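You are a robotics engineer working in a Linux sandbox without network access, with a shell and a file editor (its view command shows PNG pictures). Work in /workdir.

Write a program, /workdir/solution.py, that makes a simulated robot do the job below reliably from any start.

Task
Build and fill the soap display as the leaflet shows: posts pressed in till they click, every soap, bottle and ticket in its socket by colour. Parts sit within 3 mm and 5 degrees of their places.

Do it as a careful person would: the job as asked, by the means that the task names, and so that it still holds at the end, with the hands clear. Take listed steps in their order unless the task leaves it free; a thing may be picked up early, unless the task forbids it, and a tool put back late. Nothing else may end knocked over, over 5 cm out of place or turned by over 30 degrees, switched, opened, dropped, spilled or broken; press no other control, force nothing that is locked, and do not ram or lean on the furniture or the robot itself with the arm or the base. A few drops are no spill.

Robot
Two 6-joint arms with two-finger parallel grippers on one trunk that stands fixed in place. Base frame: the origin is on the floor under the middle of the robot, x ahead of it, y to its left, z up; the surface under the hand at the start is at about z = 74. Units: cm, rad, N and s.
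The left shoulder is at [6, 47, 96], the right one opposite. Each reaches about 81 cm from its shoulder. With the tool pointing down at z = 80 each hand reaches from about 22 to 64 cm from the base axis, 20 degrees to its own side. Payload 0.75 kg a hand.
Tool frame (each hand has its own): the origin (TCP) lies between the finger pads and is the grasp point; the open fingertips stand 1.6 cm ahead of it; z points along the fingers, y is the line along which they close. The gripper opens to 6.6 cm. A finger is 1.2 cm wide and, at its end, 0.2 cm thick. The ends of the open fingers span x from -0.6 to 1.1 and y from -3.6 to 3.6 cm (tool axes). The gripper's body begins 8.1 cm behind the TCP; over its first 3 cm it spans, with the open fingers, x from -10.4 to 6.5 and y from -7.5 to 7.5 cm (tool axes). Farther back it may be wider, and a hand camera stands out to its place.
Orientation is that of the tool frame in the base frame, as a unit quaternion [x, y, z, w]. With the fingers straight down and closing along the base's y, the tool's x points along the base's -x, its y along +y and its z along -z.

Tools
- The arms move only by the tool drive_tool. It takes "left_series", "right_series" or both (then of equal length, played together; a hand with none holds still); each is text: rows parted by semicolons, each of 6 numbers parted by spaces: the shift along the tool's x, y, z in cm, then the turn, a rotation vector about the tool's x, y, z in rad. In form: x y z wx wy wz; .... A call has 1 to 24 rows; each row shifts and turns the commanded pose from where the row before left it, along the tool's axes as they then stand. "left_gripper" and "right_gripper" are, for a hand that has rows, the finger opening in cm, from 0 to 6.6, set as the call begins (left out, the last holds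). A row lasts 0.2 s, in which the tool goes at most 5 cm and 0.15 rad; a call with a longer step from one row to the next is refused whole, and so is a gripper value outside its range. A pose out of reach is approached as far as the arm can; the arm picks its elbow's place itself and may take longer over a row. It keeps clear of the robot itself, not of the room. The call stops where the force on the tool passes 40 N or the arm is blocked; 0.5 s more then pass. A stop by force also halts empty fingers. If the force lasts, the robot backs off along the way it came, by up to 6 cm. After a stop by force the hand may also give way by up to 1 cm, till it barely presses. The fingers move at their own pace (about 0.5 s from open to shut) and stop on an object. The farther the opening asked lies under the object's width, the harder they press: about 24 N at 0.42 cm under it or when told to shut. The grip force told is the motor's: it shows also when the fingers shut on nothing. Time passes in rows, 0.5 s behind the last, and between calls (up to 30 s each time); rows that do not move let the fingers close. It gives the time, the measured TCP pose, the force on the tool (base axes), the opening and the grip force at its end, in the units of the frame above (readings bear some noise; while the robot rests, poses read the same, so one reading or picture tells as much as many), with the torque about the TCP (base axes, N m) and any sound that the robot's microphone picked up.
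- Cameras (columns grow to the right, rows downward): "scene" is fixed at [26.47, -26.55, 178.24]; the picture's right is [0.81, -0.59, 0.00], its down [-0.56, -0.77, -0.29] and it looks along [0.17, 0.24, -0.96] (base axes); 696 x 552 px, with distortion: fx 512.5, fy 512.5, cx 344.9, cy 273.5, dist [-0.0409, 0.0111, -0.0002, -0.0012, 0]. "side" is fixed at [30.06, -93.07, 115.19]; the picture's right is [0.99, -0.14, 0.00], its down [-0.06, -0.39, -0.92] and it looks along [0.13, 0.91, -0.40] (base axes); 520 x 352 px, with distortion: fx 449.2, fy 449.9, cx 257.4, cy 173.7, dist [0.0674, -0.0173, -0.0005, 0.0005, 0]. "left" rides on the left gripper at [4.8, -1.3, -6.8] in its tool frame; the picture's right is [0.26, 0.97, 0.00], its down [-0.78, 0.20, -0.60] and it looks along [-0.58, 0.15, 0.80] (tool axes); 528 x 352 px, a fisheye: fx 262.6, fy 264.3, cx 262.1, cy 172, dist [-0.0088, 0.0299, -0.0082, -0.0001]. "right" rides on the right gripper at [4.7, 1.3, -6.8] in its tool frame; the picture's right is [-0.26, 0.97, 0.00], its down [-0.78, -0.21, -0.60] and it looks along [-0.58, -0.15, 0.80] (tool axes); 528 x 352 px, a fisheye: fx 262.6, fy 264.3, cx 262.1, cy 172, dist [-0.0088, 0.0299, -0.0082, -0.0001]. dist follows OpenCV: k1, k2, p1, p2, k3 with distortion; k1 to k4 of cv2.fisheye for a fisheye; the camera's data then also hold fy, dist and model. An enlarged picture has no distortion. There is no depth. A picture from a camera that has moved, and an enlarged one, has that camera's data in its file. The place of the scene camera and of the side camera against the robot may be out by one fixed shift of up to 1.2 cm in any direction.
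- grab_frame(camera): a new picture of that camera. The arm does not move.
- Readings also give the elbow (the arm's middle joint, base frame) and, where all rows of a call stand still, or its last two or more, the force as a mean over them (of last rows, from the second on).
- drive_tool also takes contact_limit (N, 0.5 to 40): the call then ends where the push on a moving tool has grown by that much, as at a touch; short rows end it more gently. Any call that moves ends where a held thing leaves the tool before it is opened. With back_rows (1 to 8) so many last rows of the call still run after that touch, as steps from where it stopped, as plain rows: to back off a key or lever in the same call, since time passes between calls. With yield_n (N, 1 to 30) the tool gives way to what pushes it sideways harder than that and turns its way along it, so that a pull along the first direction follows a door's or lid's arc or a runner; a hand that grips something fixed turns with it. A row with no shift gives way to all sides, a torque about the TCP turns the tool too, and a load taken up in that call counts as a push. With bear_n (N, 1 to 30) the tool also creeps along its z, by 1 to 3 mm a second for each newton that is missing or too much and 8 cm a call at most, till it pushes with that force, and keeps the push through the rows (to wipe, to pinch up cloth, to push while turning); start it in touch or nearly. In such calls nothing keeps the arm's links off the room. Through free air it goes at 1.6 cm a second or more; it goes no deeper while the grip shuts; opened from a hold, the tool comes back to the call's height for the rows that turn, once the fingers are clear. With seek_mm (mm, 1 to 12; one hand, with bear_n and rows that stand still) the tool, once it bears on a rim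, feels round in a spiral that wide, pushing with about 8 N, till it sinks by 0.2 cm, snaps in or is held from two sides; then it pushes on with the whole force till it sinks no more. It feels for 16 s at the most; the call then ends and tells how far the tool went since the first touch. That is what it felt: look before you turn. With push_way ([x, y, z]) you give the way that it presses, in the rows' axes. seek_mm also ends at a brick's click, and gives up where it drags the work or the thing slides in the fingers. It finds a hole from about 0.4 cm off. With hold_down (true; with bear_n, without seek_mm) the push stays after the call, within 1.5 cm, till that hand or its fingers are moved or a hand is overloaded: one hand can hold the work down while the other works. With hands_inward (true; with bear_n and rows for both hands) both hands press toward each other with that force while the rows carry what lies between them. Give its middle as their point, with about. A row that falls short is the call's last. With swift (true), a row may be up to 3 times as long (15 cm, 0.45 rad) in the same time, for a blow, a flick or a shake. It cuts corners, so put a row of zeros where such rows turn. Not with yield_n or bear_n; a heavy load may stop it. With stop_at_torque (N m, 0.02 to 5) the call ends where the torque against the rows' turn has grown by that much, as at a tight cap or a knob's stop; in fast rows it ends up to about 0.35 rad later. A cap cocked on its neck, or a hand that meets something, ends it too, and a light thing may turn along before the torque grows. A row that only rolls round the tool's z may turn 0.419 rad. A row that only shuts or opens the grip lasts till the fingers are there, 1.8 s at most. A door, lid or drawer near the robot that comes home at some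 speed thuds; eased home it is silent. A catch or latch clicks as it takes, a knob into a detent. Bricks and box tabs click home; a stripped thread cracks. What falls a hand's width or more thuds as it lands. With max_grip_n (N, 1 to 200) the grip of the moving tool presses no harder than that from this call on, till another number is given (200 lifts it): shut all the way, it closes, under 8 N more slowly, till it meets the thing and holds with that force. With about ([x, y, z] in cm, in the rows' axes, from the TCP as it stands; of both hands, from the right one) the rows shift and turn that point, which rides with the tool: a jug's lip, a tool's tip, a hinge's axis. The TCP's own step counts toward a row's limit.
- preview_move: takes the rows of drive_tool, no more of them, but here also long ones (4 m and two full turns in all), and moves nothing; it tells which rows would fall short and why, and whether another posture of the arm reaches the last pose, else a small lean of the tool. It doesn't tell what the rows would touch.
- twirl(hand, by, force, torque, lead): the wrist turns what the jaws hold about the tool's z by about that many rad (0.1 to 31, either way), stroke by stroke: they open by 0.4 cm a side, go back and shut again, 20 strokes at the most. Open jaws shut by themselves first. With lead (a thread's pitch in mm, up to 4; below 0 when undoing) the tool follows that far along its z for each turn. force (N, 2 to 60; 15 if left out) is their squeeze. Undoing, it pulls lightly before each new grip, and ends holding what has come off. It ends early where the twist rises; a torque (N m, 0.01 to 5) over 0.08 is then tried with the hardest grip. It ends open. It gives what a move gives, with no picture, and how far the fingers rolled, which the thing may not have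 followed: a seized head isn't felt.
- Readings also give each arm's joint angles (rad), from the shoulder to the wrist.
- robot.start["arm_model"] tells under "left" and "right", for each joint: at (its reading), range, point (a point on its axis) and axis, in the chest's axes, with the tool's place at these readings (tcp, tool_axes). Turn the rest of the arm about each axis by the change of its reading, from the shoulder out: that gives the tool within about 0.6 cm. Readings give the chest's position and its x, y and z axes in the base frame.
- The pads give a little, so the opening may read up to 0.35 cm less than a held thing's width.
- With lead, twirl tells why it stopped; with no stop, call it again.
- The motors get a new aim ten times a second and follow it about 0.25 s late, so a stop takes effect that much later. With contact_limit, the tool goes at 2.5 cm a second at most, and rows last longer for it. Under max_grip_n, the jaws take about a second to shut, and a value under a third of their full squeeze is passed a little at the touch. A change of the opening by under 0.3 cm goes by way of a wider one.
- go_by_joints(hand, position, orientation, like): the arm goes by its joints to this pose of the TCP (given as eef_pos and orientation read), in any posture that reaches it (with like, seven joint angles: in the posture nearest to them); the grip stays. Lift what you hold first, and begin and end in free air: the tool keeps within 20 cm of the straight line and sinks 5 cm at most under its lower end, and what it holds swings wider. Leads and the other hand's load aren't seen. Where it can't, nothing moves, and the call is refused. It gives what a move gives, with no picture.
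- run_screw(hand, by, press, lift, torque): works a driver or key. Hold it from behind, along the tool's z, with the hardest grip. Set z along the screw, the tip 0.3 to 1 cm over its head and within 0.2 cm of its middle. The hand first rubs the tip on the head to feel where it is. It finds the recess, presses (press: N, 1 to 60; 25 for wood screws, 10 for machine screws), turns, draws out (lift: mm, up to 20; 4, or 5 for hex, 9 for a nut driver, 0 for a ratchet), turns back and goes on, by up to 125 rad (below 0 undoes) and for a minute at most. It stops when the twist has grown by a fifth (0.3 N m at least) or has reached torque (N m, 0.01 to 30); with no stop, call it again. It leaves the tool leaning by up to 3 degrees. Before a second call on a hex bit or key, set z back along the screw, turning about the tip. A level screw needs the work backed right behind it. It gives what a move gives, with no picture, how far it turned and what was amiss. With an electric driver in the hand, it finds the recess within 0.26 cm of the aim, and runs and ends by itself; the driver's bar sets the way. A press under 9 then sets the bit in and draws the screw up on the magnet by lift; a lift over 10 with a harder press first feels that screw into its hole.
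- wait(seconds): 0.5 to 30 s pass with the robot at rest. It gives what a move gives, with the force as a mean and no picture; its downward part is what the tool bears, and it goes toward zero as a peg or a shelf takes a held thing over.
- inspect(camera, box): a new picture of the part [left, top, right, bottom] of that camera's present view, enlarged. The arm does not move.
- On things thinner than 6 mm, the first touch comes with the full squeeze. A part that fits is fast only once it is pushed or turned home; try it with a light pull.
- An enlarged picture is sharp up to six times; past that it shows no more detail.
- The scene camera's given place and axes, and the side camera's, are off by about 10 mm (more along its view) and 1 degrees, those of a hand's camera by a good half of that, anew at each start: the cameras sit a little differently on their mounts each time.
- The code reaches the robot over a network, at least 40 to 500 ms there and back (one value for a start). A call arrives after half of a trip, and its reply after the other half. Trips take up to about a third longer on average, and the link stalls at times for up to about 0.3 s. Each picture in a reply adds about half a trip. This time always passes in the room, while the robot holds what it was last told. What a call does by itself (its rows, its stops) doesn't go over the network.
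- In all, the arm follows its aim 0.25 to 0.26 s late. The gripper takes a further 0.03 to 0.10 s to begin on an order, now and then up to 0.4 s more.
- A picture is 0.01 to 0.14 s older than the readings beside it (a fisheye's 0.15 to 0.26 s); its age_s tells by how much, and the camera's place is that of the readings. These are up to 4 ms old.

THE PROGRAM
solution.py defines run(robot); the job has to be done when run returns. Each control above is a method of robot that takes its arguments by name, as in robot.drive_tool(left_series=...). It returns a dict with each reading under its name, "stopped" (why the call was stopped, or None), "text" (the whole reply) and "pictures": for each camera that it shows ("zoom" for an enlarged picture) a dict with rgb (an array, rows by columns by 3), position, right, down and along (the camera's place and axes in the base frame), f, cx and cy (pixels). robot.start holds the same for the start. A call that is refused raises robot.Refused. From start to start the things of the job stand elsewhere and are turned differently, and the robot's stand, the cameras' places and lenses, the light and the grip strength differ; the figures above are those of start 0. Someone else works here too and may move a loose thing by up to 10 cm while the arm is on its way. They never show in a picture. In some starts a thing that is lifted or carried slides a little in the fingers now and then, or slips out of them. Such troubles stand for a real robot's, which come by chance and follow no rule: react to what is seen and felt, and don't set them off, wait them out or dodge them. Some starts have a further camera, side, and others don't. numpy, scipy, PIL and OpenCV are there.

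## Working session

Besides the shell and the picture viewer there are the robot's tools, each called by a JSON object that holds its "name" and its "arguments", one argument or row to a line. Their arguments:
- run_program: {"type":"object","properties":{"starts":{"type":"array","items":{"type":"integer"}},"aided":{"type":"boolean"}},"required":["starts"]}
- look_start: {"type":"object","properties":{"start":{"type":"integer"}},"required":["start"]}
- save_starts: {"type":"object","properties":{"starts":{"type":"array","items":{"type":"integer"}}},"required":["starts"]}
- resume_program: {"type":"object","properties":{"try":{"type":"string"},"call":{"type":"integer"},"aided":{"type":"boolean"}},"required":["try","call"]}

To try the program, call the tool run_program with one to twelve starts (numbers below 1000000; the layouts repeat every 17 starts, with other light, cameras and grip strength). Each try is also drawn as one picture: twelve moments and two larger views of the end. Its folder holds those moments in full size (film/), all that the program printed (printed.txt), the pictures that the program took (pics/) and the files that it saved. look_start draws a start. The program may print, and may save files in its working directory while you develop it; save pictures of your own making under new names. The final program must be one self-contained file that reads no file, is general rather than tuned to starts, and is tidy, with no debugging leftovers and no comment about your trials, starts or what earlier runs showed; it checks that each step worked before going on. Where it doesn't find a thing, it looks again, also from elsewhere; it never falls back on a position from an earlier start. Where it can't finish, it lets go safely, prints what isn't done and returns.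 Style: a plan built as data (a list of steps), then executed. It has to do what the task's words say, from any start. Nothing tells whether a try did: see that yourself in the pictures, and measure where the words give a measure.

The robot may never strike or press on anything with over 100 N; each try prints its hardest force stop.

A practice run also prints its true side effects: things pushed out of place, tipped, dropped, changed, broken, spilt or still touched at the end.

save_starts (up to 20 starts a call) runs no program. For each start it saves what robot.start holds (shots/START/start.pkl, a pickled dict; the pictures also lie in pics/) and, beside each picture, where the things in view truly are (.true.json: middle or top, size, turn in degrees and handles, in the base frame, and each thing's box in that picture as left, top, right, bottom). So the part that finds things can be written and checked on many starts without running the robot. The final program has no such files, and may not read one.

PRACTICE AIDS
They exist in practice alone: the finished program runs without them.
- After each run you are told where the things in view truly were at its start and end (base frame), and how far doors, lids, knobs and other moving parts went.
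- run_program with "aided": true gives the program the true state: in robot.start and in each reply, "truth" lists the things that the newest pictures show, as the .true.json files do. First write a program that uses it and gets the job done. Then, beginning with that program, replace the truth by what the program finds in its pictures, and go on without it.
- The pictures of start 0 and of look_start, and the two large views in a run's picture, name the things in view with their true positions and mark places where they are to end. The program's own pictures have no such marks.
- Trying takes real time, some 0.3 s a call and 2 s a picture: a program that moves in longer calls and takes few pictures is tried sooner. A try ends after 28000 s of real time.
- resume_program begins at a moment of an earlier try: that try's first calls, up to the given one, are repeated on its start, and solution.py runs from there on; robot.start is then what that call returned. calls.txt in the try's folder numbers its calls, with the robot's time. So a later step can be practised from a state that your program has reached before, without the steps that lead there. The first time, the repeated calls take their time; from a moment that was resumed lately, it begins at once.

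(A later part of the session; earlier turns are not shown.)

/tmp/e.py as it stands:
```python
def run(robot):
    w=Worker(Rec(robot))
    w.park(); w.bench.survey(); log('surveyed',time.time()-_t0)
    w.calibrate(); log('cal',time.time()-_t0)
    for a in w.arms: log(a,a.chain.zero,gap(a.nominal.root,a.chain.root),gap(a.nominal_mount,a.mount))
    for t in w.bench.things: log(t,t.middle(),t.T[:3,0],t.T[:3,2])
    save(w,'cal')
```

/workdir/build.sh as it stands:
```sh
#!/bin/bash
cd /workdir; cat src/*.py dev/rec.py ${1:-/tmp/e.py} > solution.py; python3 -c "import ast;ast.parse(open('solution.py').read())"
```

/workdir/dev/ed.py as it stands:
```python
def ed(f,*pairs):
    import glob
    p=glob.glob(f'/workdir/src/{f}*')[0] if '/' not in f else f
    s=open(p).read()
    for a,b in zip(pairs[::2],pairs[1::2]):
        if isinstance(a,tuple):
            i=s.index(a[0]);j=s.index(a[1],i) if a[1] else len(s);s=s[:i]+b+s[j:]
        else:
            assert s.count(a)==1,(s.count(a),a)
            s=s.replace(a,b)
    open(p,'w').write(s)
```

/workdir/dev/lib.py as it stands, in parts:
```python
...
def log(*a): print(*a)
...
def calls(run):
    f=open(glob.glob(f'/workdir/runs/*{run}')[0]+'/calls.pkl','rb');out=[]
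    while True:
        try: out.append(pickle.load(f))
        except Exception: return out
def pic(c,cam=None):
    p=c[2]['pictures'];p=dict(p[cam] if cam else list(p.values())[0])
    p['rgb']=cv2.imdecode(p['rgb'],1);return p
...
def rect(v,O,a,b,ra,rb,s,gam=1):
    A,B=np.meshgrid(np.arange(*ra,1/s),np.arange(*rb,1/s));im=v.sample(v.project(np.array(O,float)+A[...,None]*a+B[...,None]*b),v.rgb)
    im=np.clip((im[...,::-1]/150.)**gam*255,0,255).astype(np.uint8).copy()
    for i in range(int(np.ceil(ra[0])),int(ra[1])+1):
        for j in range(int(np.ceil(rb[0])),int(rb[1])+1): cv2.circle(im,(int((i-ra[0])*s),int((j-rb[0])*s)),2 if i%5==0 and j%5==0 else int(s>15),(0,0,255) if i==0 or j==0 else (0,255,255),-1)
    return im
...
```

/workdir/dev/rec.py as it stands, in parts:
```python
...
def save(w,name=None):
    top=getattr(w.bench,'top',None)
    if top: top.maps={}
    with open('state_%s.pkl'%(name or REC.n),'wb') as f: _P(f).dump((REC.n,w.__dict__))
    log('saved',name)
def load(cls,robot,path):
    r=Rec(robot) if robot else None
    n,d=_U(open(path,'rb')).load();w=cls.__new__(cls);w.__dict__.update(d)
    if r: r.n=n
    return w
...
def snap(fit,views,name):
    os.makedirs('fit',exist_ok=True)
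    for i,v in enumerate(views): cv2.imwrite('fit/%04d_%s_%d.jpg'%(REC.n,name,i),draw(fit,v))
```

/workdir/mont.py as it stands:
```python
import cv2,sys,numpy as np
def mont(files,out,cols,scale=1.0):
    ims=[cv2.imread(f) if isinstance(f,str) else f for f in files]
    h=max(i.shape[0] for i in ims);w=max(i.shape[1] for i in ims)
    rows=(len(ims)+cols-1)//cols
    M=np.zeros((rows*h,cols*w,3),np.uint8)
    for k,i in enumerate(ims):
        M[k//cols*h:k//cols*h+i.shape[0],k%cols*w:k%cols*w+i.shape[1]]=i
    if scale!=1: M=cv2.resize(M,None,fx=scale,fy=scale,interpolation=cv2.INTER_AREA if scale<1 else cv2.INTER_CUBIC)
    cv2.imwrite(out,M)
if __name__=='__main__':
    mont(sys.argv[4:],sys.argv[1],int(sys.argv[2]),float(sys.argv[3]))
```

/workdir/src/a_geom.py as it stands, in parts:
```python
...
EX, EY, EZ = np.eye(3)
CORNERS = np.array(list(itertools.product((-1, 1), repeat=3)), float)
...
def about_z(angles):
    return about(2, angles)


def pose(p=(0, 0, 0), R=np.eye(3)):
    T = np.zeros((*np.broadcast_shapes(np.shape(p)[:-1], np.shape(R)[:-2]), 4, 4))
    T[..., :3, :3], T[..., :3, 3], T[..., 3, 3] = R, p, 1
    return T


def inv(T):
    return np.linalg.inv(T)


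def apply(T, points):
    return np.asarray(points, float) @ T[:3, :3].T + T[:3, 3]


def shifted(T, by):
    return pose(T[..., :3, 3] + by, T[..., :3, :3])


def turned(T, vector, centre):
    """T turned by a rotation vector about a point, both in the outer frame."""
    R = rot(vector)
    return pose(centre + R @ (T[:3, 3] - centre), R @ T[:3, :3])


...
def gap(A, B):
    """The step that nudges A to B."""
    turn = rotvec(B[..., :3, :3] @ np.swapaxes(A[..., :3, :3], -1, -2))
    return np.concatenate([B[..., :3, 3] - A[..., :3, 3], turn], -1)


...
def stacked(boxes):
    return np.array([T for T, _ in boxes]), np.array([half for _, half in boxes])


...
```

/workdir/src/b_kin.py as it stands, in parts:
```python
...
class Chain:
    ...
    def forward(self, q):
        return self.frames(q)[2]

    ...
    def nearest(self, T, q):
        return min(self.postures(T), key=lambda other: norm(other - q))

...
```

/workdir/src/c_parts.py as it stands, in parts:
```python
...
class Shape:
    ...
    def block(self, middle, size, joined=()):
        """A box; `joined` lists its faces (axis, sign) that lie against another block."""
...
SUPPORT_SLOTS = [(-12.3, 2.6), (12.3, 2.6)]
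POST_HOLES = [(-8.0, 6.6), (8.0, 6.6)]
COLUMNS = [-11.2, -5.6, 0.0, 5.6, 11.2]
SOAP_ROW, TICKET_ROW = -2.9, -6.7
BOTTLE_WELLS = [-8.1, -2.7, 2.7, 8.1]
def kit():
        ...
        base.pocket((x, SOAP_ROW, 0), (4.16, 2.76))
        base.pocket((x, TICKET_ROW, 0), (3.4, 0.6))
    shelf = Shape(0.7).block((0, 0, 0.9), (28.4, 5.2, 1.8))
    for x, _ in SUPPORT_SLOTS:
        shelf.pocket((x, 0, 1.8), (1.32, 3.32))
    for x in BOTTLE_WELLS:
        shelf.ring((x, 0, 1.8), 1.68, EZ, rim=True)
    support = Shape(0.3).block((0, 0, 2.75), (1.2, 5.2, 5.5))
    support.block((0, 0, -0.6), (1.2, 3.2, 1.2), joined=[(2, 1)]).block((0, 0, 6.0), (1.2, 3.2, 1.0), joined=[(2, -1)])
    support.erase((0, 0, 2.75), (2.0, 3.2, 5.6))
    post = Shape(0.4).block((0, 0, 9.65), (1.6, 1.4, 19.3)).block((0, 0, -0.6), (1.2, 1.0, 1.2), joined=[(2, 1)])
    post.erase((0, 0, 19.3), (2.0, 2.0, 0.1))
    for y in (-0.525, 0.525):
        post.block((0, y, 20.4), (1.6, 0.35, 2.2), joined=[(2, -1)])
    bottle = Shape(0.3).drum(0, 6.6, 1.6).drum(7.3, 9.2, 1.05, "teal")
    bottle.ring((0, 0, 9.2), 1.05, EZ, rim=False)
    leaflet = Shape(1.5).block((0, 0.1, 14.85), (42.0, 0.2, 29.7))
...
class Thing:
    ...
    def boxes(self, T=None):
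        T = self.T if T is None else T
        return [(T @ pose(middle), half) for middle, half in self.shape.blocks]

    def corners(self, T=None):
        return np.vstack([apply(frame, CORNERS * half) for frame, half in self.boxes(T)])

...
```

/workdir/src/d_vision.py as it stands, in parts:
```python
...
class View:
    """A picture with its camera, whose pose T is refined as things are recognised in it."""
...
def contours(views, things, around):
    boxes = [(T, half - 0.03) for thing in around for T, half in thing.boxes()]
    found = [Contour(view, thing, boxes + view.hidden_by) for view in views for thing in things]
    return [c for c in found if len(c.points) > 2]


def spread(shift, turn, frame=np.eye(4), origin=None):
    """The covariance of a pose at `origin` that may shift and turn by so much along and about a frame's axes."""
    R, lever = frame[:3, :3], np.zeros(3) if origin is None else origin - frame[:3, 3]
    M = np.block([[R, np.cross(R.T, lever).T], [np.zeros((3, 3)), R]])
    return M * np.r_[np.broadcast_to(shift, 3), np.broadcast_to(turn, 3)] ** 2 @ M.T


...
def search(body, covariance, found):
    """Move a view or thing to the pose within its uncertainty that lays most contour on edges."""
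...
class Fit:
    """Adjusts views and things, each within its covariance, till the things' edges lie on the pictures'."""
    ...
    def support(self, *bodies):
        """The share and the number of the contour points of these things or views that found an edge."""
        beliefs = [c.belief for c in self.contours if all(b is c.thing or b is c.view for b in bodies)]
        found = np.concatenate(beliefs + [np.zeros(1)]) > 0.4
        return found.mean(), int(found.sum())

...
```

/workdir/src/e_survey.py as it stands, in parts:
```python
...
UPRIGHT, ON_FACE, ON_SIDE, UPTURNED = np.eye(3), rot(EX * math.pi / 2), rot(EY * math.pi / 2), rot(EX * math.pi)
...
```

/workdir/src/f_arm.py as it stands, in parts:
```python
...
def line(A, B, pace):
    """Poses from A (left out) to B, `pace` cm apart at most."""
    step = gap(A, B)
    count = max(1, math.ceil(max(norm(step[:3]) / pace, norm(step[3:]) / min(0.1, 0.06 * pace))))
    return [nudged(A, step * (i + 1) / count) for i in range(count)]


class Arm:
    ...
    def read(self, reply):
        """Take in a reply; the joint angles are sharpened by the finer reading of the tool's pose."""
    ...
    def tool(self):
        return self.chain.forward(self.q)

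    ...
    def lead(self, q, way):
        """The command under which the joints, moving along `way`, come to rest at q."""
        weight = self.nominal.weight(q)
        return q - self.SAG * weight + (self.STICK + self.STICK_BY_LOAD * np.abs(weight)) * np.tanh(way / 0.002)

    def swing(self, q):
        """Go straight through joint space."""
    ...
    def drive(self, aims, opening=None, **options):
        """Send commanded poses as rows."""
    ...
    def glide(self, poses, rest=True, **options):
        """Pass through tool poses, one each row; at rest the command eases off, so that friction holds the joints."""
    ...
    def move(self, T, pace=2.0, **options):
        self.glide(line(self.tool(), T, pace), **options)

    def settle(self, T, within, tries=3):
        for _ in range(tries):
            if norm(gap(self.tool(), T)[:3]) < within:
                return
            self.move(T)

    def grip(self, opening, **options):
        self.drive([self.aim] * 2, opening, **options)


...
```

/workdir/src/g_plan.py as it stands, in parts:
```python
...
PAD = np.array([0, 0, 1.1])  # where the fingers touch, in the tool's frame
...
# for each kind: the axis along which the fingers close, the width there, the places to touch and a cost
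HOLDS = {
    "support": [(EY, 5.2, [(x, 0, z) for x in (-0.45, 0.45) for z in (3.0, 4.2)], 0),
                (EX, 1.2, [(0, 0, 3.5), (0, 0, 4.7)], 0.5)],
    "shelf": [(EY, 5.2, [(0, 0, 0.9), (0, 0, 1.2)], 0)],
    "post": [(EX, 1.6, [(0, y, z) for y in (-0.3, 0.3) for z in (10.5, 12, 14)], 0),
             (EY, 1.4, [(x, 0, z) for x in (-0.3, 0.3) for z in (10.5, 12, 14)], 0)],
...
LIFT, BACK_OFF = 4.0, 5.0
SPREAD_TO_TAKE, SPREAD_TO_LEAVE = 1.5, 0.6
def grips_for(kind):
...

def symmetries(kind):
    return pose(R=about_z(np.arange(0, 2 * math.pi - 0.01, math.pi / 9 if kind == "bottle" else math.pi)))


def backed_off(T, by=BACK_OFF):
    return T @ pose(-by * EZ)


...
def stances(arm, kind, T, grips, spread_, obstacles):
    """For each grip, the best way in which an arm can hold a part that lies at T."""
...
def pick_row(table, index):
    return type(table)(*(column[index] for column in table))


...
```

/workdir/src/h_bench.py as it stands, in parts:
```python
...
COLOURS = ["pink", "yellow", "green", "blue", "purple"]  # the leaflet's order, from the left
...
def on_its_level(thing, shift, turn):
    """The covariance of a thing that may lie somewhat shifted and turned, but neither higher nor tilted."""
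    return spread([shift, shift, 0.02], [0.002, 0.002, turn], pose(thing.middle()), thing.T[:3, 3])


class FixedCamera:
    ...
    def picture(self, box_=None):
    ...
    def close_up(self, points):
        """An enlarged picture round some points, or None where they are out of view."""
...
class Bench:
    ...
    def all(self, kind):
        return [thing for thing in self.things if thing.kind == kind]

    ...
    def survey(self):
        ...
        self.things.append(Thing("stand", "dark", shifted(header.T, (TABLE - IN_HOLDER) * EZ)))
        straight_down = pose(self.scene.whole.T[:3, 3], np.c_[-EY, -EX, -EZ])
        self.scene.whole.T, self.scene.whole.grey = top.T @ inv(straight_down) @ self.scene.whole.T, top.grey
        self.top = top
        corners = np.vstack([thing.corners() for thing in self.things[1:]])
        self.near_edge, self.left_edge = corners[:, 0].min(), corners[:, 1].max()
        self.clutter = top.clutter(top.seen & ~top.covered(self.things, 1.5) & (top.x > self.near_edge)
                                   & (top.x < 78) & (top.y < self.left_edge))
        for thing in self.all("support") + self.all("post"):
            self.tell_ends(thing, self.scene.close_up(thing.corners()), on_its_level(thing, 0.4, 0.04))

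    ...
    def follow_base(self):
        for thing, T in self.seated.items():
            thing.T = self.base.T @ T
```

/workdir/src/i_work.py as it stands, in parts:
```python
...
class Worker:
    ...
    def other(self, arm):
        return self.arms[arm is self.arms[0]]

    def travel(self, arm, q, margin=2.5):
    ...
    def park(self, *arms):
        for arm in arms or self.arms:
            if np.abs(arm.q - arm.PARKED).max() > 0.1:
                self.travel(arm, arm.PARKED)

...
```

```bash
cd /workdir && cat > src/j_handle.py <<'E'


# ---------------------------------------------------------------- the leaflet's steps

Step = namedtuple("Step", "kind paint seat depth")  # seat: the part's place in the base's frame; depth: its socket's

PLAN = ([Step("support", "wood", (x, y, 0), 1.2) for x, y in SUPPORT_SLOTS]
        + [Step("shelf", "wood", (0, 2.6, 5.5), 1.0)]
        + [Step("post", "white", (x, y, 0), 1.2) for x, y in POST_HOLES]
        + [Step("header", "teal", (0, 6.6, 19.3), 2.2)]
        + [Step("bottle", paint, (x, 2.6, 6.1), 1.2) for x, paint in zip(BOTTLE_WELLS, ("orange", "white", "white", "orange"))]
        + [Step("soap", paint, (x, SOAP_ROW, -1.0), 1.0) for x, paint in zip(COLUMNS, COLOURS)]
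        + [Step("ticket", paint, (x, TICKET_ROW, -1.0), 1.0) for x, paint in zip(COLUMNS, COLOURS)])

GRIPS = {kind: grips_for(kind) for kind in HOLDS}
Transfer = namedtuple("Transfer", "cost arm thing width take put")


class Handler(Worker):
    def transfers(self, thing, goal):
        obstacles, grips = stacked(self.bench.obstacles(but=[thing])), GRIPS[thing.kind]
        for arm in self.arms:
            take = stances(arm, thing.kind, thing.T, grips, SPREAD_TO_TAKE, obstacles)
            put = stances(arm, thing.kind, goal, grips, SPREAD_TO_LEAVE, obstacles)
            cost = grips.cost + take.cost + put.cost
            best = cost.argmin()
            if np.isfinite(cost[best]):
                yield Transfer(cost[best], arm, thing, grips.width[best], pick_row(take, best), pick_row(put, best))

    def sight(self, arm, thing):
        view, covariance = arm.view(), on_its_level(thing, 0.4, 0.08)
        search(thing, covariance, contours([view], [thing], self.bench.things))
        fit = Fit([view], [thing], {thing: covariance, view: spread(0.07, 0.003)}, self.bench.things)
        snap(fit, [view], "sight")
        return fit.support(thing)

    def take(self, transfer):
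        arm, thing, hold = transfer.arm, transfer.thing, transfer.take.hold
        self.park(self.other(arm))
        before = thing.T
        self.travel(arm, arm.chain.nearest(backed_off(thing.T @ hold), transfer.take.q))
        arm.move(backed_off(thing.T @ hold, 4), opening=transfer.width + SPREAD_TO_TAKE)
        log("sight", thing, self.sight(arm, thing), gap(before, thing.T))
        T = thing.T @ hold
        arm.move(backed_off(T, 1.5), 1.0)
        log("near", gap(arm.tool(), backed_off(T, 1.5)))
        arm.move(T, 1.0)
        log("at", gap(arm.tool(), T))
        arm.settle(T, 0.25)
        arm.grip(0)
        log("shut", gap(arm.tool(), T), arm.opening)
        arm.held, arm.in_hand = thing, inv(transfer.put.hold)
        arm.move(shifted(T, LIFT * EZ), 1.0)

    def gauge(self, arm, step, shift=0.3, turn=0.1):
        bench, thing = self.bench, arm.held
        views = [arm.view()]
        thing.T = arm.tool() @ arm.in_hand
        points = np.vstack([thing.corners(), apply(bench.base.T, step.seat + 4 * CORNERS)])
        for camera in (bench.scene, bench.side):
            view = camera and camera.close_up(points)
            if view:
                view.hidden_by = arm.boxes() + self.other(arm).boxes()
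                views.append(view)
        free = {view: spread(0.07, 0.002) for view in views}
        free[bench.base] = on_its_level(bench.base, 0.3, 0.02)
        free[thing] = spread([shift, 0.15, shift], [0.025, turn, 0.025], arm.tool() @ pose(PAD), thing.T[:3, 3])
        priors = {body: body.T for body in free}
        for body in (bench.base, thing):
            search(body, free[body], contours(views, [body], bench.things))
        fit = Fit(views, [thing, bench.base], free, bench.things, priors)
        snap(fit, views, "gauge")
        bench.follow_base()
        was, arm.in_hand = arm.in_hand, inv(arm.tool()) @ thing.T
        log("gauge", [np.round(fit.support(thing, v), 2) for v in views], "moved", gap(np.eye(4), arm.in_hand @ inv(was)),
            "base", gap(priors[bench.base], bench.base.T)[[0, 1, 5]], "at", apply(inv(bench.base.T), thing.T[:3, 3]) - step.seat,
            "up", thing.T[:2, 2], "w", arm.opening)
        return fit
E
cat > /tmp/a.py <<'E'
exec(open('/workdir/dev/lib.py').read())
for n in (0,16):
  w=load(Handler,None,f'runs/011_start{n}/state_cal.pkl');b=w.bench
  for s in PLAN:
    t=time.time();goal=b.base.T@pose(s.seat)
    c=[x for x in b.all(s.kind) if x.paint==s.paint and x not in b.seated]
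    tr=sorted([y for x in c for y in w.transfers(x,goal)],key=lambda y:y.cost)
    if tr:
        y=tr[0];x=y.thing;print(s.kind,s.seat[0],round(time.time()-t,1),y.arm,'%.1f %.1f'%(y.take.cost,y.put.cost),y.width,'pad',apply(y.put.hold,PAD),'z',y.put.hold[:3,2],'x',y.put.hold[:3,0],y.put.q[[2,4]])
    else: x=c[0];print(s.kind,s.seat[0],'none')
    b.seated[x]=pose(s.seat);b.follow_base()
E
python3 /tmp/a.py
```

```text
support -12.3 none
support 12.3 none
shelf 0 0.0 right arm 0.3 0.8 5.2 pad [ 0.  -0.   1.2] z [-0.643  0.    -0.766] x [ 0.766 -0.    -0.643] [1.03  1.022]
post -8.0 0.1 right arm 0.3 1.6 1.6 pad [ 0.  -0.3 14. ] z [ 0.     0.985 -0.174] x [ 0.    -0.174 -0.985] [0.984 0.929]
post 8.0 0.0 right arm 0.2 0.0 1.6 pad [ 0.  -0.3 10.5] z [ 0.     0.985 -0.174] x [ 0.    -0.174 -0.985] [1.699 0.926]
header 0 none
bottle -8.1 0.1 left arm 0.0 0.0 3.2 pad [0.  0.  5.6] z [ 0.321  0.883 -0.342] x [-0.117 -0.321 -0.94 ] [1.473 0.67 ]
bottle -2.7 none
bottle 2.7 none
bottle 8.1 none
soap -11.2 0.0 left arm 0.0 0.1 4.0 pad [-0.   0.   5.5] z [ 0.     0.643 -0.766] x [0.    0.766 0.643] [1.3   0.853]
soap -5.6 none
soap 0.0 none
soap 5.6 none
soap 11.2 none
ticket -11.2 0.0 left arm 0.0 0.0 3.3 pad [-0.   0.   2.7] z [ 0.     0.643 -0.766] x [-0.    -0.766 -0.643] [1.402 0.828]
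ticket -5.6 0.0 left arm 0.3 1.2 3.3 pad [-0.   0.   2.7] z [ 0.     0.643 -0.766] x [-0.    -0.766 -0.643] [1.061 0.97 ]
ticket 0.0 none
ticket 5.6 none
ticket 11.2 none
support -12.3 0.1 right arm 0.5 0.3 5.2 pad [ 0.45 -0.    4.2 ] z [-0.866  0.    -0.5  ] x [ 0.5   -0.    -0.866] [1.298 0.749]
support 12.3 none
shelf 0 0.0 right arm 0.0 0.4 5.2 pad [0.  0.  1.2] z [-0.174  0.    -0.985] x [ 0.985 -0.    -0.174] [1.155 1.142]
post -8.0 0.1 right arm 0.4 0.4 1.6 pad [-0.  -0.3 10.5] z [ 0.     0.94  -0.342] x [-0.    -0.342 -0.94 ] [1.217 1.034]
post 8.0 0.0 right arm 0.5 0.0 1.6 pad [-0.  -0.3 10.5] z [ 0.     0.985 -0.174] x [-0.    -0.174 -0.985] [1.946 1.135]
header 0 0.0 right arm 0.0 0.6 0.6 pad [ 0.  -0.   4.8] z [-0.643  0.    -0.766] x [-0.766  0.     0.643] [1.1   1.201]
bottle -8.1 0.1 left arm 0.0 0.0 3.2 pad [0.  0.  5.6] z [ 0.321  0.883 -0.342] x [-0.117 -0.321 -0.94 ] [ 1.605 -0.75 ]
bottle -2.7 0.1 left arm 1.2 2.3 3.2 pad [0.  0.  5.6] z [ 0.     0.94  -0.342] x [-0.    -0.342 -0.94 ] [0.936 1.003]
bottle 2.7 none
bottle 8.1 none
soap -11.2 0.0 left arm 0.0 0.0 4.0 pad [0.  0.  4.6] z [ 0.     0.766 -0.643] x [-0.    -0.643 -0.766] [1.509 0.766]
soap -5.6 none
soap 0.0 none
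soap 5.6 none
soap 11.2 none
ticket -11.2 0.0 left arm 0.0 0.0 3.3 pad [0.  0.  2.7] z [ 0.     0.5   -0.866] x [ 0.    -0.866 -0.5  ] [1.468 0.726]
ticket -5.6 0.0 left arm 0.1 0.4 3.3 pad [-0.   0.   2.7] z [ 0.     0.643 -0.766] x [-0.    -0.766 -0.643] [1.234 0.848]
ticket 0.0 0.0 left arm 0.1 3.9 3.3 pad [-0.   0.   2.7] z [ 0.     0.643 -0.766] x [-0.    -0.766 -0.643] [0.796 1.027]
ticket 5.6 none
ticket 11.2 none
```

```bash
cd /workdir && cat > /tmp/a.py <<'E'
exec(open('/workdir/dev/lib.py').read())
for n in (0,16):
  w=load(Handler,None,f'runs/011_start{n}/state_cal.pkl');b=w.bench;a=w.arms[1];g=GRIPS['support']
  print([ (T[:2,3].round(),h[:2].round()) for T,h in b.clutter][:4])
  def lst(s): return sorted({(int(round(np.degrees(np.arcsin(-g.T[i][2,2])))),round(s.cost[i],1).item()) for i in np.nonzero(np.isfinite(s.cost)&(g.width>5))[0]})[:14]
  for x in b.all('support'):
    ob=stacked(b.obstacles(but=[x]));print('take',x.T[:3,2],lst(stances(a,'support',x.T,g,1.5,ob)))
  for s in PLAN[:2]: print('put',lst(stances(a,'support',b.base.T@pose(s.seat),g,.6,ob)))
E
python3 /tmp/a.py
```

```text
[(array([ 40., -59.]), array([10.,  8.])), (array([ 52., -69.]), array([4., 1.])), (array([ 56., -59.]), array([3., 5.])), (array([ 67., -69.]), array([2., 1.]))]
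take [-0.441  0.898  0.001] [(-50, 2.8), (-40, 0.9), (-40, 1.3), (-30, 0.6), (-20, 0.4), (-20, 0.6), (-10, 0.2), (-10, 0.3), (0, 0.3), (0, 0.4), (10, 0.5), (10, 0.6), (20, 0.5), (20, 0.6)]
take [ 0.118  0.993 -0.001] [(-30, 2.5), (-20, 0.4), (-20, 0.5), (-20, 1.6), (-10, 0.1), (0, 0.0), (10, 0.1), (20, 0.3), (30, 0.6), (40, 0.8), (40, 2.5), (50, 2.0)]
put []
put [(60, 0.2), (60, 1.1), (60, 1.2), (60, 1.4), (60, 1.5), (70, 0.3), (80, 0.5), (80, 0.6), (90, 1.0)]
[(array([ 37., -62.]), array([10.,  7.])), (array([ 52., -62.]), array([3., 5.]))]
take [ 0.437 -0.9   -0.   ] [(-40, 1.5), (-40, 1.6), (-40, 2.4), (-40, 2.5), (-30, 0.6), (-20, 0.4), (-10, 0.2), (0, 0.0), (10, 0.1), (10, 0.2), (20, 1.6), (20, 1.7)]
take [-0.081  0.997 -0.001] [(-40, 2.5), (-30, 0.5), (-30, 1.0), (-20, 0.4), (-20, 0.5), (-20, 0.6), (-10, 0.6), (-10, 0.7), (0, 0.7), (10, 0.5), (20, 0.3), (30, 0.5), (40, 0.7), (40, 1.4)]
put [(20, 2.5), (20, 2.6), (30, 0.3), (30, 0.5), (30, 1.5), (30, 1.6), (40, 0.4), (40, 0.5), (40, 0.6), (40, 0.7), (50, 0.7), (50, 0.8), (50, 0.9), (50, 1.0)]
put [(30, 0.6), (40, 0.0), (40, 0.2), (50, 0.0), (60, 0.0), (70, 0.0), (80, 0.0), (90, 0.0)]
```

```bash
cd /workdir && cat > dev/exp1.py <<'E'
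def trial(w,s,methods):
    b=w.bench;goal=b.base.T@pose(s.seat)
    c=[x for x in b.all(s.kind) if x.paint==s.paint and x not in b.seated]
    y=min([y for x in c for y in w.transfers(x,goal)],key=lambda y:y.cost);a=y.arm;x=y.thing
    log('=====',s,apply(y.put.hold,PAD),y.put.hold[:3,2],y.put.hold[:3,0])
    w.take(y)
    w.travel(a,a.chain.nearest(shifted(goal,(s.depth+3)*EZ)@y.put.hold,y.put.q))
    def at(h,off=(0,0)): return b.base.T@pose(np.array(s.seat)+[*off,s.depth+h])@inv(a.in_hand)
    def foot(): return (apply(inv(b.base.T),x.T[:3,3])-s.seat-[0,0,s.depth]).round(2)
    a.move(at(1.2));w.gauge(a,s)
    for i,m in enumerate(methods):
        off=.2*np.array([np.cos(2.4*i+.7),np.sin(2.4*i+.7)])*(m!='peck')
        a.move(at(.5,off),1.);f0=foot()
        a.glide([at(.1,off),at(-.3,off),at(-.6,off)],rest=False);log(m,'off',off,'hover',f0,'touch',foot(),a.force)
        if m=='seek':
            t=REC.t;a.drive([a.aim]*3,bear_n=6,seek_mm=4);log('  seek',foot(),a.force,REC.t-t,a.stopped,'|'.join(l for l in a.said.split('\n') if not l.startswith(('left_','right_','chest','time'))))
            a.aim=a.nominal.forward(a.lead(a.q,0));a.move(at(1.5),1.);log('  up',foot());a.swing(a.chain.nearest(at(2.),a.q));log('  sync',foot())
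        if m=='wig':
            a.glide([at(-.6,off+.035*k*np.array([np.cos(1.2*k),np.sin(1.2*k)])) for k in range(18)]+[at(-.6)],rest=False);log('  wig',foot(),a.force)
        if i==len(methods)-1:
            for h in(-1,-1.5,-2,-2.5)+((-3,-3.5,-4,-4.5,-5) if s.kind=='post' else ()):
                a.glide([at(h+.25),at(h)],rest=False);log('  press',h,foot(),a.force,'|'.join(l for l in a.said.split('\n') if not l.startswith(('left_','right_','chest','time'))))
            a.glide([a.tool()]);w.gauge(a,s)
        elif m!='peck':
            a.move(at(1.2),1.);w.gauge(a,s)
    a.held=None;a.grip(y.width+SPREAD_TO_LEAVE);log('opened',a.opening);a.move(backed_off(a.tool()),1.)
    b.seated[x]=pose(s.seat);b.follow_base();save(w)
E
cat dev/exp1.py > /tmp/e.py; cat >> /tmp/e.py <<'E'
def run(robot):
    w=load(Handler,robot,'/workdir/runs/011_start16/state_cal.pkl')
    trial(w,PLAN[10],['peck','peck','wig','wig','seek','seek','wig'])
    trial(w,PLAN[15],['peck','peck','wig','wig','seek','wig'])
    trial(w,PLAN[0],['peck','peck','wig','wig','seek','wig'])
    trial(w,PLAN[4],['peck','peck','peck','wig','wig'])
    w.park()
E
./build.sh; tail -3 runs/011_start16/calls.txt | cut -c1-150
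```

```text
79 145.1 s go_by_joints
80 148.0 s go_by_joints
81 151.5 s inspect
```

{"name": "resume_program", "arguments": {
  "try": "011_start16",
  "call": 81,
  "aided": true
}}

```text
start 16: the program crashed; ended at 384 s after 108 calls; force stops 0; side effects: none; picture: runs/012_start16/film.png
truly, at the start (base frame, cm): display base middle [44.3, -9.3, 75.1], turned -93.0 degrees; shelf support middle [30.6, -43.2, 74.6], turned 94.0 degrees; shelf support middle [43.3, -44.4, 74.6], turned 116.0 degrees; bottle shelf middle [28.8, -5.3, 74.9], turned -84.0 degrees; header board middle [53.0, -38.0, 77.9], turned -90.0 degrees; pink soap box middle [37.1, 30.9, 77.3], turned 40.0 degrees; pink price ticket middle [31.7, 12.5, 76.1], turned -90.0 degrees; yellow soap box middle [49.9, 9.4, 77.3], turned 178.0 degrees; yellow price ticket middle [43.1, 12.5, 76.1], turned -90.0 degrees; green soap box middle [54.6, 16.7, 77.3], turned 87.0 degrees; green price ticket middle [35.5, 12.5, 76.1], turned -90.0 degrees; blue soap box middle [55.5, 31.7, 77.3], turned -15.0 degrees; blue price ticket middle [27.9, 12.5, 76.1], turned -90.0 degrees; purple soap box middle [37.3, 21.7, 77.3], turned 1.0 degrees; purple price ticket middle [39.3, 12.5, 76.1], turned -90.0 degrees; orange hand wash bottle middle [46.4, 24.6, 78.6], turned 80.0 degrees
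truly, at the end (base frame, cm): display base middle [44.0, -9.3, 75.1], turned -92.0 degrees; shelf support middle [30.6, -43.2, 74.6], turned 94.0 degrees; shelf support middle [43.3, -44.4, 74.6], turned 116.0 degrees; bottle shelf middle [28.8, -5.3, 74.9], turned -84.0 degrees; header board middle [53.0, -38.0, 77.9], turned -90.0 degrees; pink soap box middle [41.4, 2.0, 78.3], turned 89.0 degrees; pink price ticket middle [37.6, 2.1, 76.7], turned 88.0 degrees; yellow soap box middle [49.9, 9.4, 77.3], turned 178.0 degrees; yellow price ticket middle [43.1, 12.5, 76.1], turned -90.0 degrees; green soap box middle [54.6, 16.7, 77.3], turned 87.0 degrees; green price ticket middle [35.5, 12.5, 76.1], turned -90.0 degrees; blue soap box middle [55.5, 31.7, 77.3], turned -15.0 degrees; blue price ticket middle [27.9, 12.5, 76.1], turned -90.0 degrees; purple soap box middle [37.3, 21.7, 77.3], turned 1.0 degrees; purple price ticket middle [39.3, 12.5, 76.1], turned -90.0 degrees; orange hand wash bottle middle [46.4, 24.6, 78.6], turned 80.0 degrees
Traceback (most recent call last):
  File "solution.py", line 1405, in run
    trial(w,PLAN[0],['peck','peck','wig','wig','seek','wig'])
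    ~~~~~^^^^^^^^^^^^^^^^^^^^^^^^^^^^^^^^^^^^^^^^^^^^^^^^^^^^
  File "solution.py", line 1377, in trial
    y=min([y for x in c for y in w.transfers(x,goal)],key=lambda y:y.cost);a=y.arm;x=y.thing
ValueError: min() iterable argument is empty
```

```bash
cd /workdir && cat > dev/lg <<'E'
#!/bin/bash
sed -E 's/array\(//g; s/np.float64\(//g; s/\)//g; s/ +/ /g; s/\[ /[/g; s/ \]/]/g; s/ ,/,/g; s/([ [-])0\./\1./g' /workdir/runs/*$1*/log.txt
E
chmod +x dev/lg; dev/lg 012_ | cut -c1-230; ls runs/012_start16/fit | head -8; cd runs/012_start16/fit; python3 /workdir/mont.py /workdir/v/a.png 4 0.55 $(ls | head -4) $(ls | grep -A3 sight | tail -4)
```

```text
[81 0] ===== Step(kind='soap', paint='pink', seat=(-11.2, -2.9, -1.0, depth=1.0 [. . 4.6] [.643 -. -.766] [-.766 . -.643]
[84 157] sight pink soap (0.6375, 51 [-.009 -.067 .032 -. -.001 -.01]
[85 160] near [-.214 -.135 -.11 .001 .001 -.005]
[86 162] at [-.052 .047 -.176 .003 .001 -.]
[87 163] shut [-.036 .025 -.174 .002 .001 .001] 2.51
[89 168] refused swing [-.068 .231 1.872 .231 .766 -.798] [.471 .196 1.602 -1.547 -.353 .516]
[95 180] gauge [[.86, 56.], [.95, 74.]] moved [.317 .027 .685 .004 .009 .001] base [-.011 .057 .001] at [.261 -.081 1.431] up [.006 -.007] w 2.51
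[97 185] peck off [. .] hover [-.02 -.19 .05] touch [-.02 -.12 -.67] [-3.7 3.2 2.5]
[99 188] peck off [-. .] hover [-.07 -.19 .15] touch [-.04 -.11 -.71] [-.8 2. 3.4]
[101 192] wig off [.142 -.141] hover [.04 -.34 .14] touch [.15 -.06 -.03] [-5.8 7.4 10.4]
[102 197] wig [.01 -.09 -1.01] [9.3 -8. -5.3]
[105 199] gauge [[.92, 60.], [.94, 75.]] moved [.03 -.008 .024 -.001 -.015 .002] base [.006 .022 .001] at [-.115 -.183 1.515] up [.009 .007] w 2.51
[107 204] wig off [-.009 .2] hover [-.18 -.06 .2] touch [.08 -.02 -.61] [-.4 .8 2.8]
[108 208] wig [.01 -.1 -.9] [9.3 -9.6 -6.]
[111 211] gauge [[.88, 58.], [.92, 73.]] moved [-.016 .003 -.035 .001 . -.] base [-.018 -.003 .] at [-.135 -.25 1.844] up [.007 -.002] w 2.51
[113 216] seek off [-.128 -.154] hover [-.06 -.21 .36] touch [-.01 -.16 -.38] [-3.7 3.9 3.9]
[114 234] seek [.41 .02 -1.08] [3.4 6.9 7.1] 17.9 None left joints allow a turn about the tool's z of: [4.712, -1.396]|the left tool went since the first touch: [-.02, -.24, .08]
[115 236] up [1.22 -1.89 .53]
[116 237] sync [-.27 -.2 1.43]
[119 239] gauge [[.74, 49.], [.9, 69.]] moved [-.058 .026 -.016 .009 .052 .01] base [-.281 .013 .021] at [-.489 .524 2.153] up [.007 -.054] w 2.51
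[121 244] seek off [.198 .027] hover [.11 .07 .33] touch [.27 .23 .05] [-2.5 5.6 10.]
[122 252] !! drive_tool stopped in row 3 (left hand: it sank and bears again, or is held from two sides; the commanded pose is now the measured one None None
[122 252] seek [1.68 .48 .07] [-.5 -1.3 .5] 7.8 stopped in row 3 (left hand: it sank and bears again, or is held from two sides; the commanded pose is now the measured one left joints allow a turn about the tool's z of: [4.538, -1
[123 254] up [-.06 -.04 .92]
[124 255] sync [-.13 -.25 1.57]
[127 257] gauge [[.73, 47.], [.95, 78.]] moved [-.018 -.004 .003 .003 .012 -.003] base [.002 .013 -.] at [-.044 -.023 2.24] up [.008 -.01] w 2.51
[129 262] wig off [-.164 .114] hover [.03 -.09 .53] touch [.01 -.04 -.59] [-.5 -.1 3.2]
[130 266] wig [-.07 -.16 -.88] [9.2 -7.3 -5.6]
[131 268] press -1 [.05 -.07 -1.02] [1.1 -.5 3.3] left joints allow a turn about the tool's z of: [4.363, -1.571]
[132 269] press -1.5 [.09 -.05 -1.16] [-4.5 3.9 7.1] left joints allow a turn about the tool's z of: [4.363, -1.571]
[133 271] press -2 [.2 . -1.17] [-8.7 8.8 13.3] left joints allow a turn about the tool's z of: [4.363, -1.571]
[134 272] press -2.5 [.28 .07 -1.18] [-8. 11.7 19.3] left joints allow a turn about the tool's z of: [4.363, -1.571]
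[137 274] gauge [[.55, 23.], [.9, 54.]] moved [-.043 .007 -.032 .01 .029 -.012] base [-.003 .022 -.001] at [.038 .042 -.154] up [.016 -.004] w 2.51
[138 277] opened 3.19
[139 280] saved None
[139 280] ===== Step(kind='ticket', paint='pink', seat=(-11.2, -6.7, -1.0, depth=1.0 [. . 2.7] [. .5 -.866] [. -.866 -.5]
[143 287] sight pink ticket (0.9523809523809523, 60 [-.009 .004 -.005 -. -. -.027]
[144 290] near [-.017 -.112 -.098 -.003 -. -.004]
[145 291] at [-.026 .073 -.081 .003 . -.002]
[146 293] shut [-.007 .037 -.087 .002 -.001 -.002] 3.19
[152 303] gauge [[.71, 47.], [.92, 55.]] moved [-.137 .018 -.012 .018 .005 -.007] base [-.04 -.056 -.001] at [-.155 .227 2.282] up [.006 .018] w 3.19
[154 308] peck off [. .] hover [-.34 .1 .49] touch [-.11 .18 .02] [-5.3 11. 11.8]
[156 311] peck off [-. .] hover [-.14 -.05 .32] touch [-.02 .04 -.37] [-1.5 2.2 3.1]
[158 314] wig off [.142 -.141] hover [-.1 -.02 .21] touch [.07 .1 -.04] [-3.8 10.6 8.3]
[159 319] wig [-.02 .06 -.67] [4.4 -10.7 -5.]
[162 321] gauge [[.83, 55.], [.87, 41.]] moved [-.023 -.011 -.01 -.008 .007 .006] base [.006 .015 .] at [.018 .007 1.938] up [.009 -.011] w 3.19
[164 326] wig off [-.009 .2] hover [.2 .14 .59] touch [.33 .39 .06] [. -1.8 7.6]
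[165 331] wig [.24 .42 .07] [6. -8.6 .3]
[168 333] gauge [[.86, 57.], [.89, 51.]] moved [.005 -.004 -. -. . .002] base [-.005 -.025 .] at [-.151 .009 1.84] up [.002 -.001] w 3.19
[170 338] seek off [-.128 -.154] hover [-.04 -.1 .57] touch [-.07 -.03 -.38] [-.2 2.9 2.5]
[171 356] seek [.06 .17 -1.18] [. -.9 10.1] 18.0 None left joints allow a turn about the tool's z of: [4.712, -1.396]|the left tool went since the first touch: [.04, -.02, -.03]
[172 358] up [-.18 -.38 .27]
[173 359] sync [-.32 -.04 1.68]
[176 361] gauge [[.8, 53.], [.65, 35.]] moved [-.02 -.039 -.004 -.016 .017 -.005] base [-.048 .039 .003] at [-.159 -.065 2.075] up [.023 -.017] w 3.19
[178 366] wig off [.198 .027] hover [-.01 .22 .41] touch [.29 .5 .08] [-1.9 2. 8.5]
[179 371] wig [.1 .26 -.01] [2.4 -6.6 .9]
[180 372] press -1 [.1 .29 -.04] [-5.6 8.6 13.8] left joints allow a turn about the tool's z of: [4.712, -1.396]
[181 374] press -1.5 [.14 .5 -.1] [-4.1 4.5 17.] left joints allow a turn about the tool's z of: [4.712, -1.396]
[182 375] press -2 [.1 .89 -.27] [-3.9 6.6 18.8] left joints allow a turn about the tool's z of: [4.712, -1.222]
[183 377] press -2.5 [.1 .94 -.81] [-7.5 12.9 19.9] left joints allow a turn about the tool's z of: [4.712, -1.222]
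[186 378] gauge [[.42, 21.], [.41, 13.]] moved [-.043 .013 -.331 .005 .075 .006] base [-.028 -.026 .001] at [.021 .534 .489] up [.048 .005] w 3.19
[187 382] opened 3.88
[188 384] saved None
0084_sight_0.jpg
0095_gauge_0.jpg
0095_gauge_1.jpg
0105_gauge_0.jpg
0105_gauge_1.jpg
0111_gauge_0.jpg
0111_gauge_1.jpg
0119_gauge_0.jpg
```

View /workdir/v/a.png

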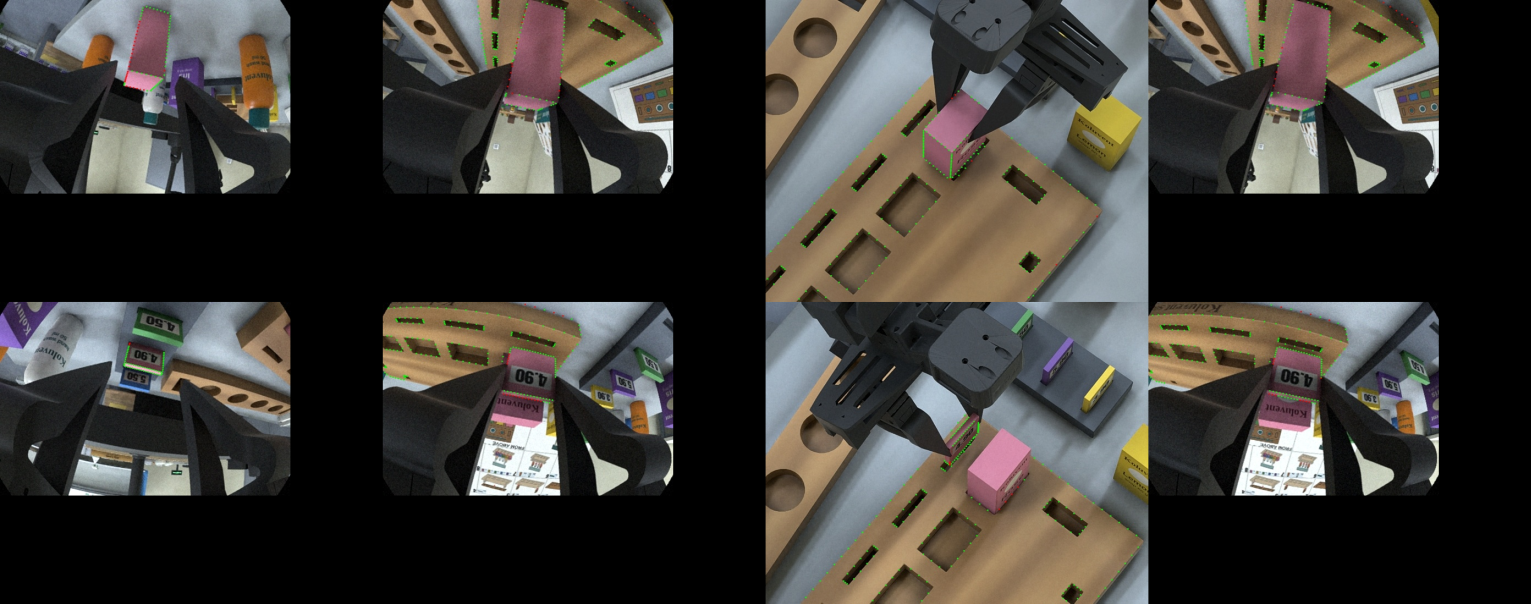

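```bash
cd /workdir
cat > /tmp/a.py <<'E'
exec(open('/workdir/dev/lib.py').read())
ims=[]
for n in (0,7,16):
  w=load(Handler,None,f'runs/011_start{n}/state_cal.pkl');b=w.bench
  Z=[c for c in calls(f'011_start{n}') if c[0]=='inspect'][6:8]
  for x,c in zip(b.all('support'),Z):
    v=View(pic(c));v.T=b.scene.whole.T;z=x.T[:3,2]*np.sign(x.T[1,2]);m=(x.corners().max(0)+x.corners().min(0))/2;m[2]=75.2
    ims.append(rect(v,m,z,np.cross(z,EZ),(-5,5),(-3.5,3.5),42))
mont(ims,'v/a.png',3)
E
python3 /tmp/a.py
```

```text
(no output)
```

View /workdir/v/a.png

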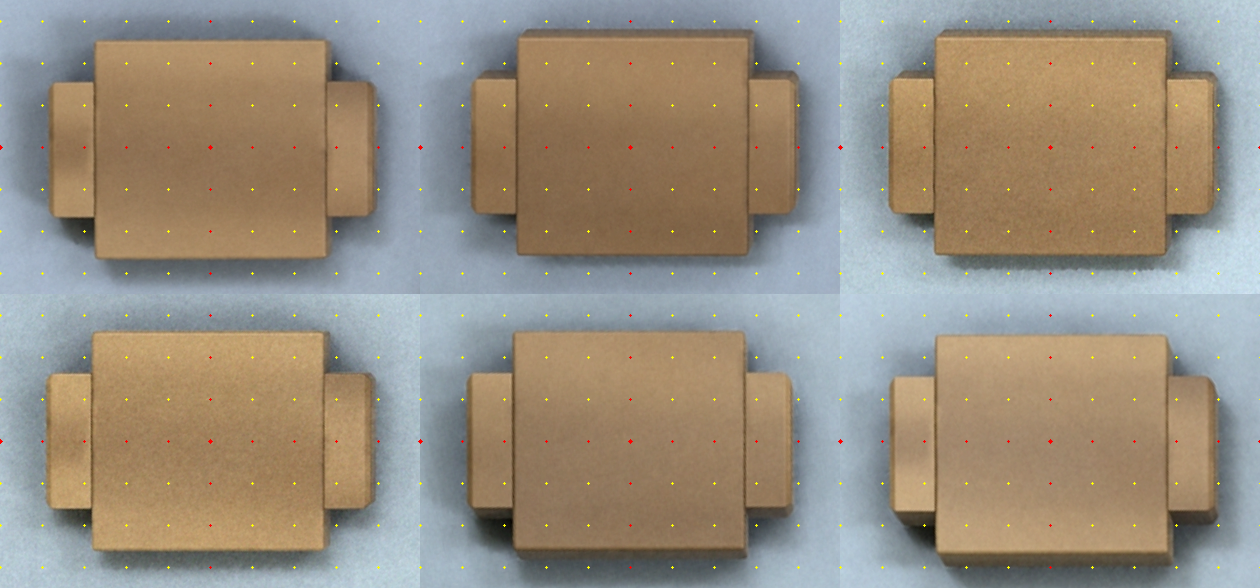

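```bash
cd /workdir && python3 - <<'E'
import cv2,numpy as np
from mont import mont
im=cv2.imread('v/a.png');o=[]
for r,c in((0,0),(1,0),(1,1)):
    t=im[294*r:294*r+294,420*c:420*c+420]
    for p in (t[60:240,35:110],t[60:240,315:390][:,::-1]): o.append(cv2.resize(p,None,fx=3,fy=3,interpolation=cv2.INTER_CUBIC))
mont(o,'v/b.png',6)
E
```

```text
(no output)
```

View /workdir/v/b.png

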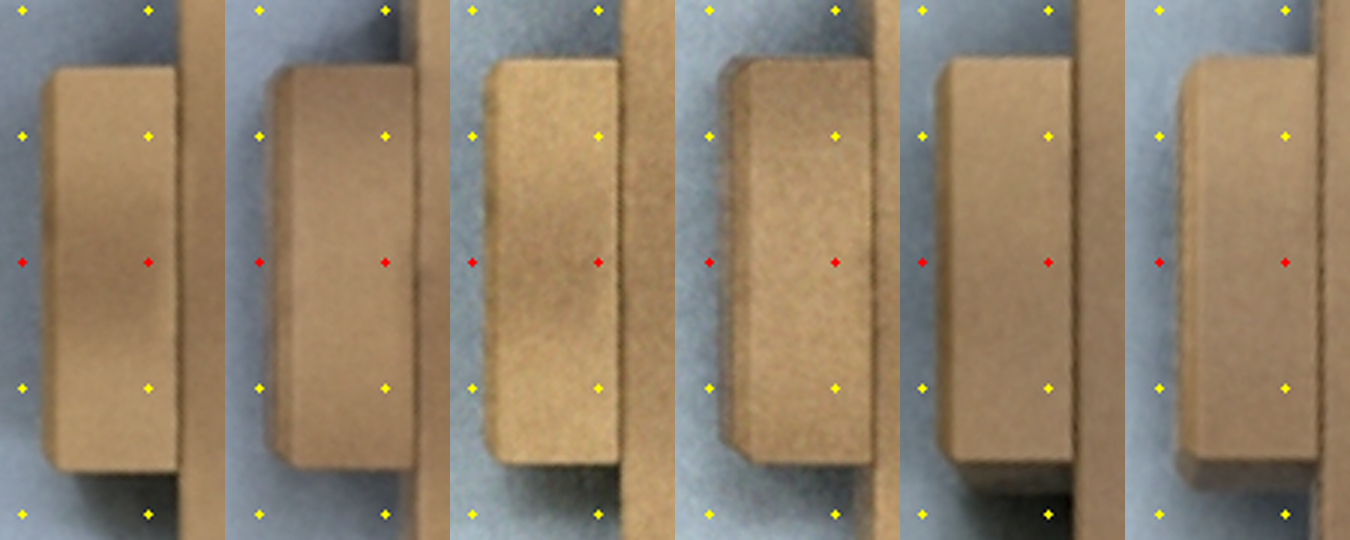

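```bash
cd /workdir && python3 - <<'E'
exec(open('/workdir/dev/ed.py').read())
ed('c_','''support.block((0, 0, -0.6), (1.2, 3.2, 1.2), joined=[(2, 1)]).block((0, 0, 6.0), (1.2, 3.2, 1.0), joined=[(2, -1)])''',
'''support.block((0, 0, -0.55), (1.2, 3.2, 1.1), joined=[(2, 1)]).block((0, 0, 6.05), (1.2, 3.2, 1.1), joined=[(2, -1)])''')
ed('h_','self.all("support") + self.all("post")','self.all("post")')
ed('g_',('def symmetries(kind):','def backed_off'),'''def symmetries(kind):
    turns = pose(R=about_z(np.arange(0, 6.2, {"bottle": math.pi / 9, "base": 2 * math.pi}.get(kind, math.pi))))
    return np.vstack([turns, turns @ pose(5.5 * EZ, UPTURNED)]) if kind == "support" else turns


''','''HOLDS = {
''','''HOLDS = {
    "base": [(EY, 3.92, [(x, -6.24, -0.35) for x in COLUMNS], 0)],
''','for z in (3.0, 4.2)], 0)','for z in (3.0, 3.8, 4.6)], 0)')
ed('j_','(x, y, 0), 1.2) for x, y in SUPPORT','(x, y, 0), 1.1) for x, y in SUPPORT','5.5), 1.0)','5.5), 1.1)','SOAP_ROW, -1.0), 1.0','SOAP_ROW, -1.2), 1.2','TICKET_ROW, -1.0), 1.0','TICKET_ROW, -1.2), 1.2')
E
cat > dev/exp1.py <<'E'
def extra(a): return '|'.join(l for l in a.said.split('\n') if not l.startswith(('left','right','chest','time')))
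def trial(w,s,reps):
    b=w.bench;goal=b.base.T@pose(s.seat)
    c=[x for x in b.all(s.kind) if x.paint==s.paint and x not in b.seated]
    y=min([y for x in c for y in w.transfers(x,goal)],key=lambda y:y.cost,default=None)
    if not y: log('no transfer',s);return
    a=y.arm;x=y.thing
    log('=====',s,apply(y.put.hold,PAD),y.put.hold[:3,2],y.put.hold[:3,0])
    w.take(y)
    w.travel(a,a.chain.nearest(shifted(goal,(s.depth+3)*EZ)@y.put.hold,y.put.q))
    def at(h,off=(0,0)): return b.base.T@pose(np.array(s.seat)+[*off,s.depth+h])@inv(a.in_hand)
    def foot(): return (apply(inv(b.base.T),x.T[:3,3])-s.seat-[0,0,s.depth]).round(2)
    for rep in range(reps):
        a.move(at(1.2),1.);w.gauge(a,s);off=np.zeros(2)
        for i in range(10):
            a.glide([at(h,off) for h in(.7,.7,.45,.1,-.25,-.6)],rest=False);log('  peck',off,foot())
            if foot()[2]<-.22: break
            off=off-.7*foot()[:2]
    for h in np.arange(-1,-s.depth-(5 if s.kind=='post' else 1),-.5):
        a.glide([at(h+.25,off),at(h,off)],rest=False);log('  press',h,foot(),a.force,extra(a))
        if a.stopped or 'click' in a.said: break
    a.glide([a.tool()]);w.gauge(a,s)
    a.held=None;a.grip(y.width+1);a.move(backed_off(a.tool()),1.)
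    b.seated[x]=pose(s.seat);b.follow_base();save(w)
    log([t for t in REC.truth if s.kind in t['name'].split()[-2:]])
E
cat dev/exp1.py > /tmp/e.py; cat >> /tmp/e.py <<'E'
def run(robot):
    w=load(Handler,robot,'/workdir/runs/011_start16/state_cal.pkl');b=w.bench
    for s in PLAN[:6]: trial(w,s,2)
    g=GRIPS['base'];g=pick_row(g,g.T[:,2,2]<-.7);a=w.arms[1]
    st=stances(a,'base',b.base.T,g,1.5,stacked(b.obstacles(but=[b.base])));st=pick_row(st,st.cost.argmin());log(st)
    T=b.base.T@st.hold
    w.travel(a,a.chain.nearest(backed_off(T),st.q));a.move(backed_off(T,3),opening=5.4);a.move(backed_off(T,1),1.);a.move(T,1.);a.grip(0);log(gap(a.tool(),T),a.opening)
    for i in range(1,6):
        G=shifted(T,2*i*EX);a.glide(line(shifted(T,2*(i-1)*EX),G,.7),rest=False);log('drag',gap(a.tool(),G),a.force,a.opening)
    for i in range(1,4):
        H=turned(G,-.05*i*EZ,b.base.T[:3,3]+10*EX);a.glide([H,H],rest=False);log('turn',gap(a.tool(),H),a.force,a.opening)
    a.glide([a.tool()]);log('base by hand',gap(b.base.T,a.tool()@inv(st.hold)));a.grip(5.4);a.move(backed_off(a.tool()),1.)
    a.move(shifted(a.tool(),[-8,0,5]));b.scene.picture()
E
./build.sh
```

```text
(no output)
```

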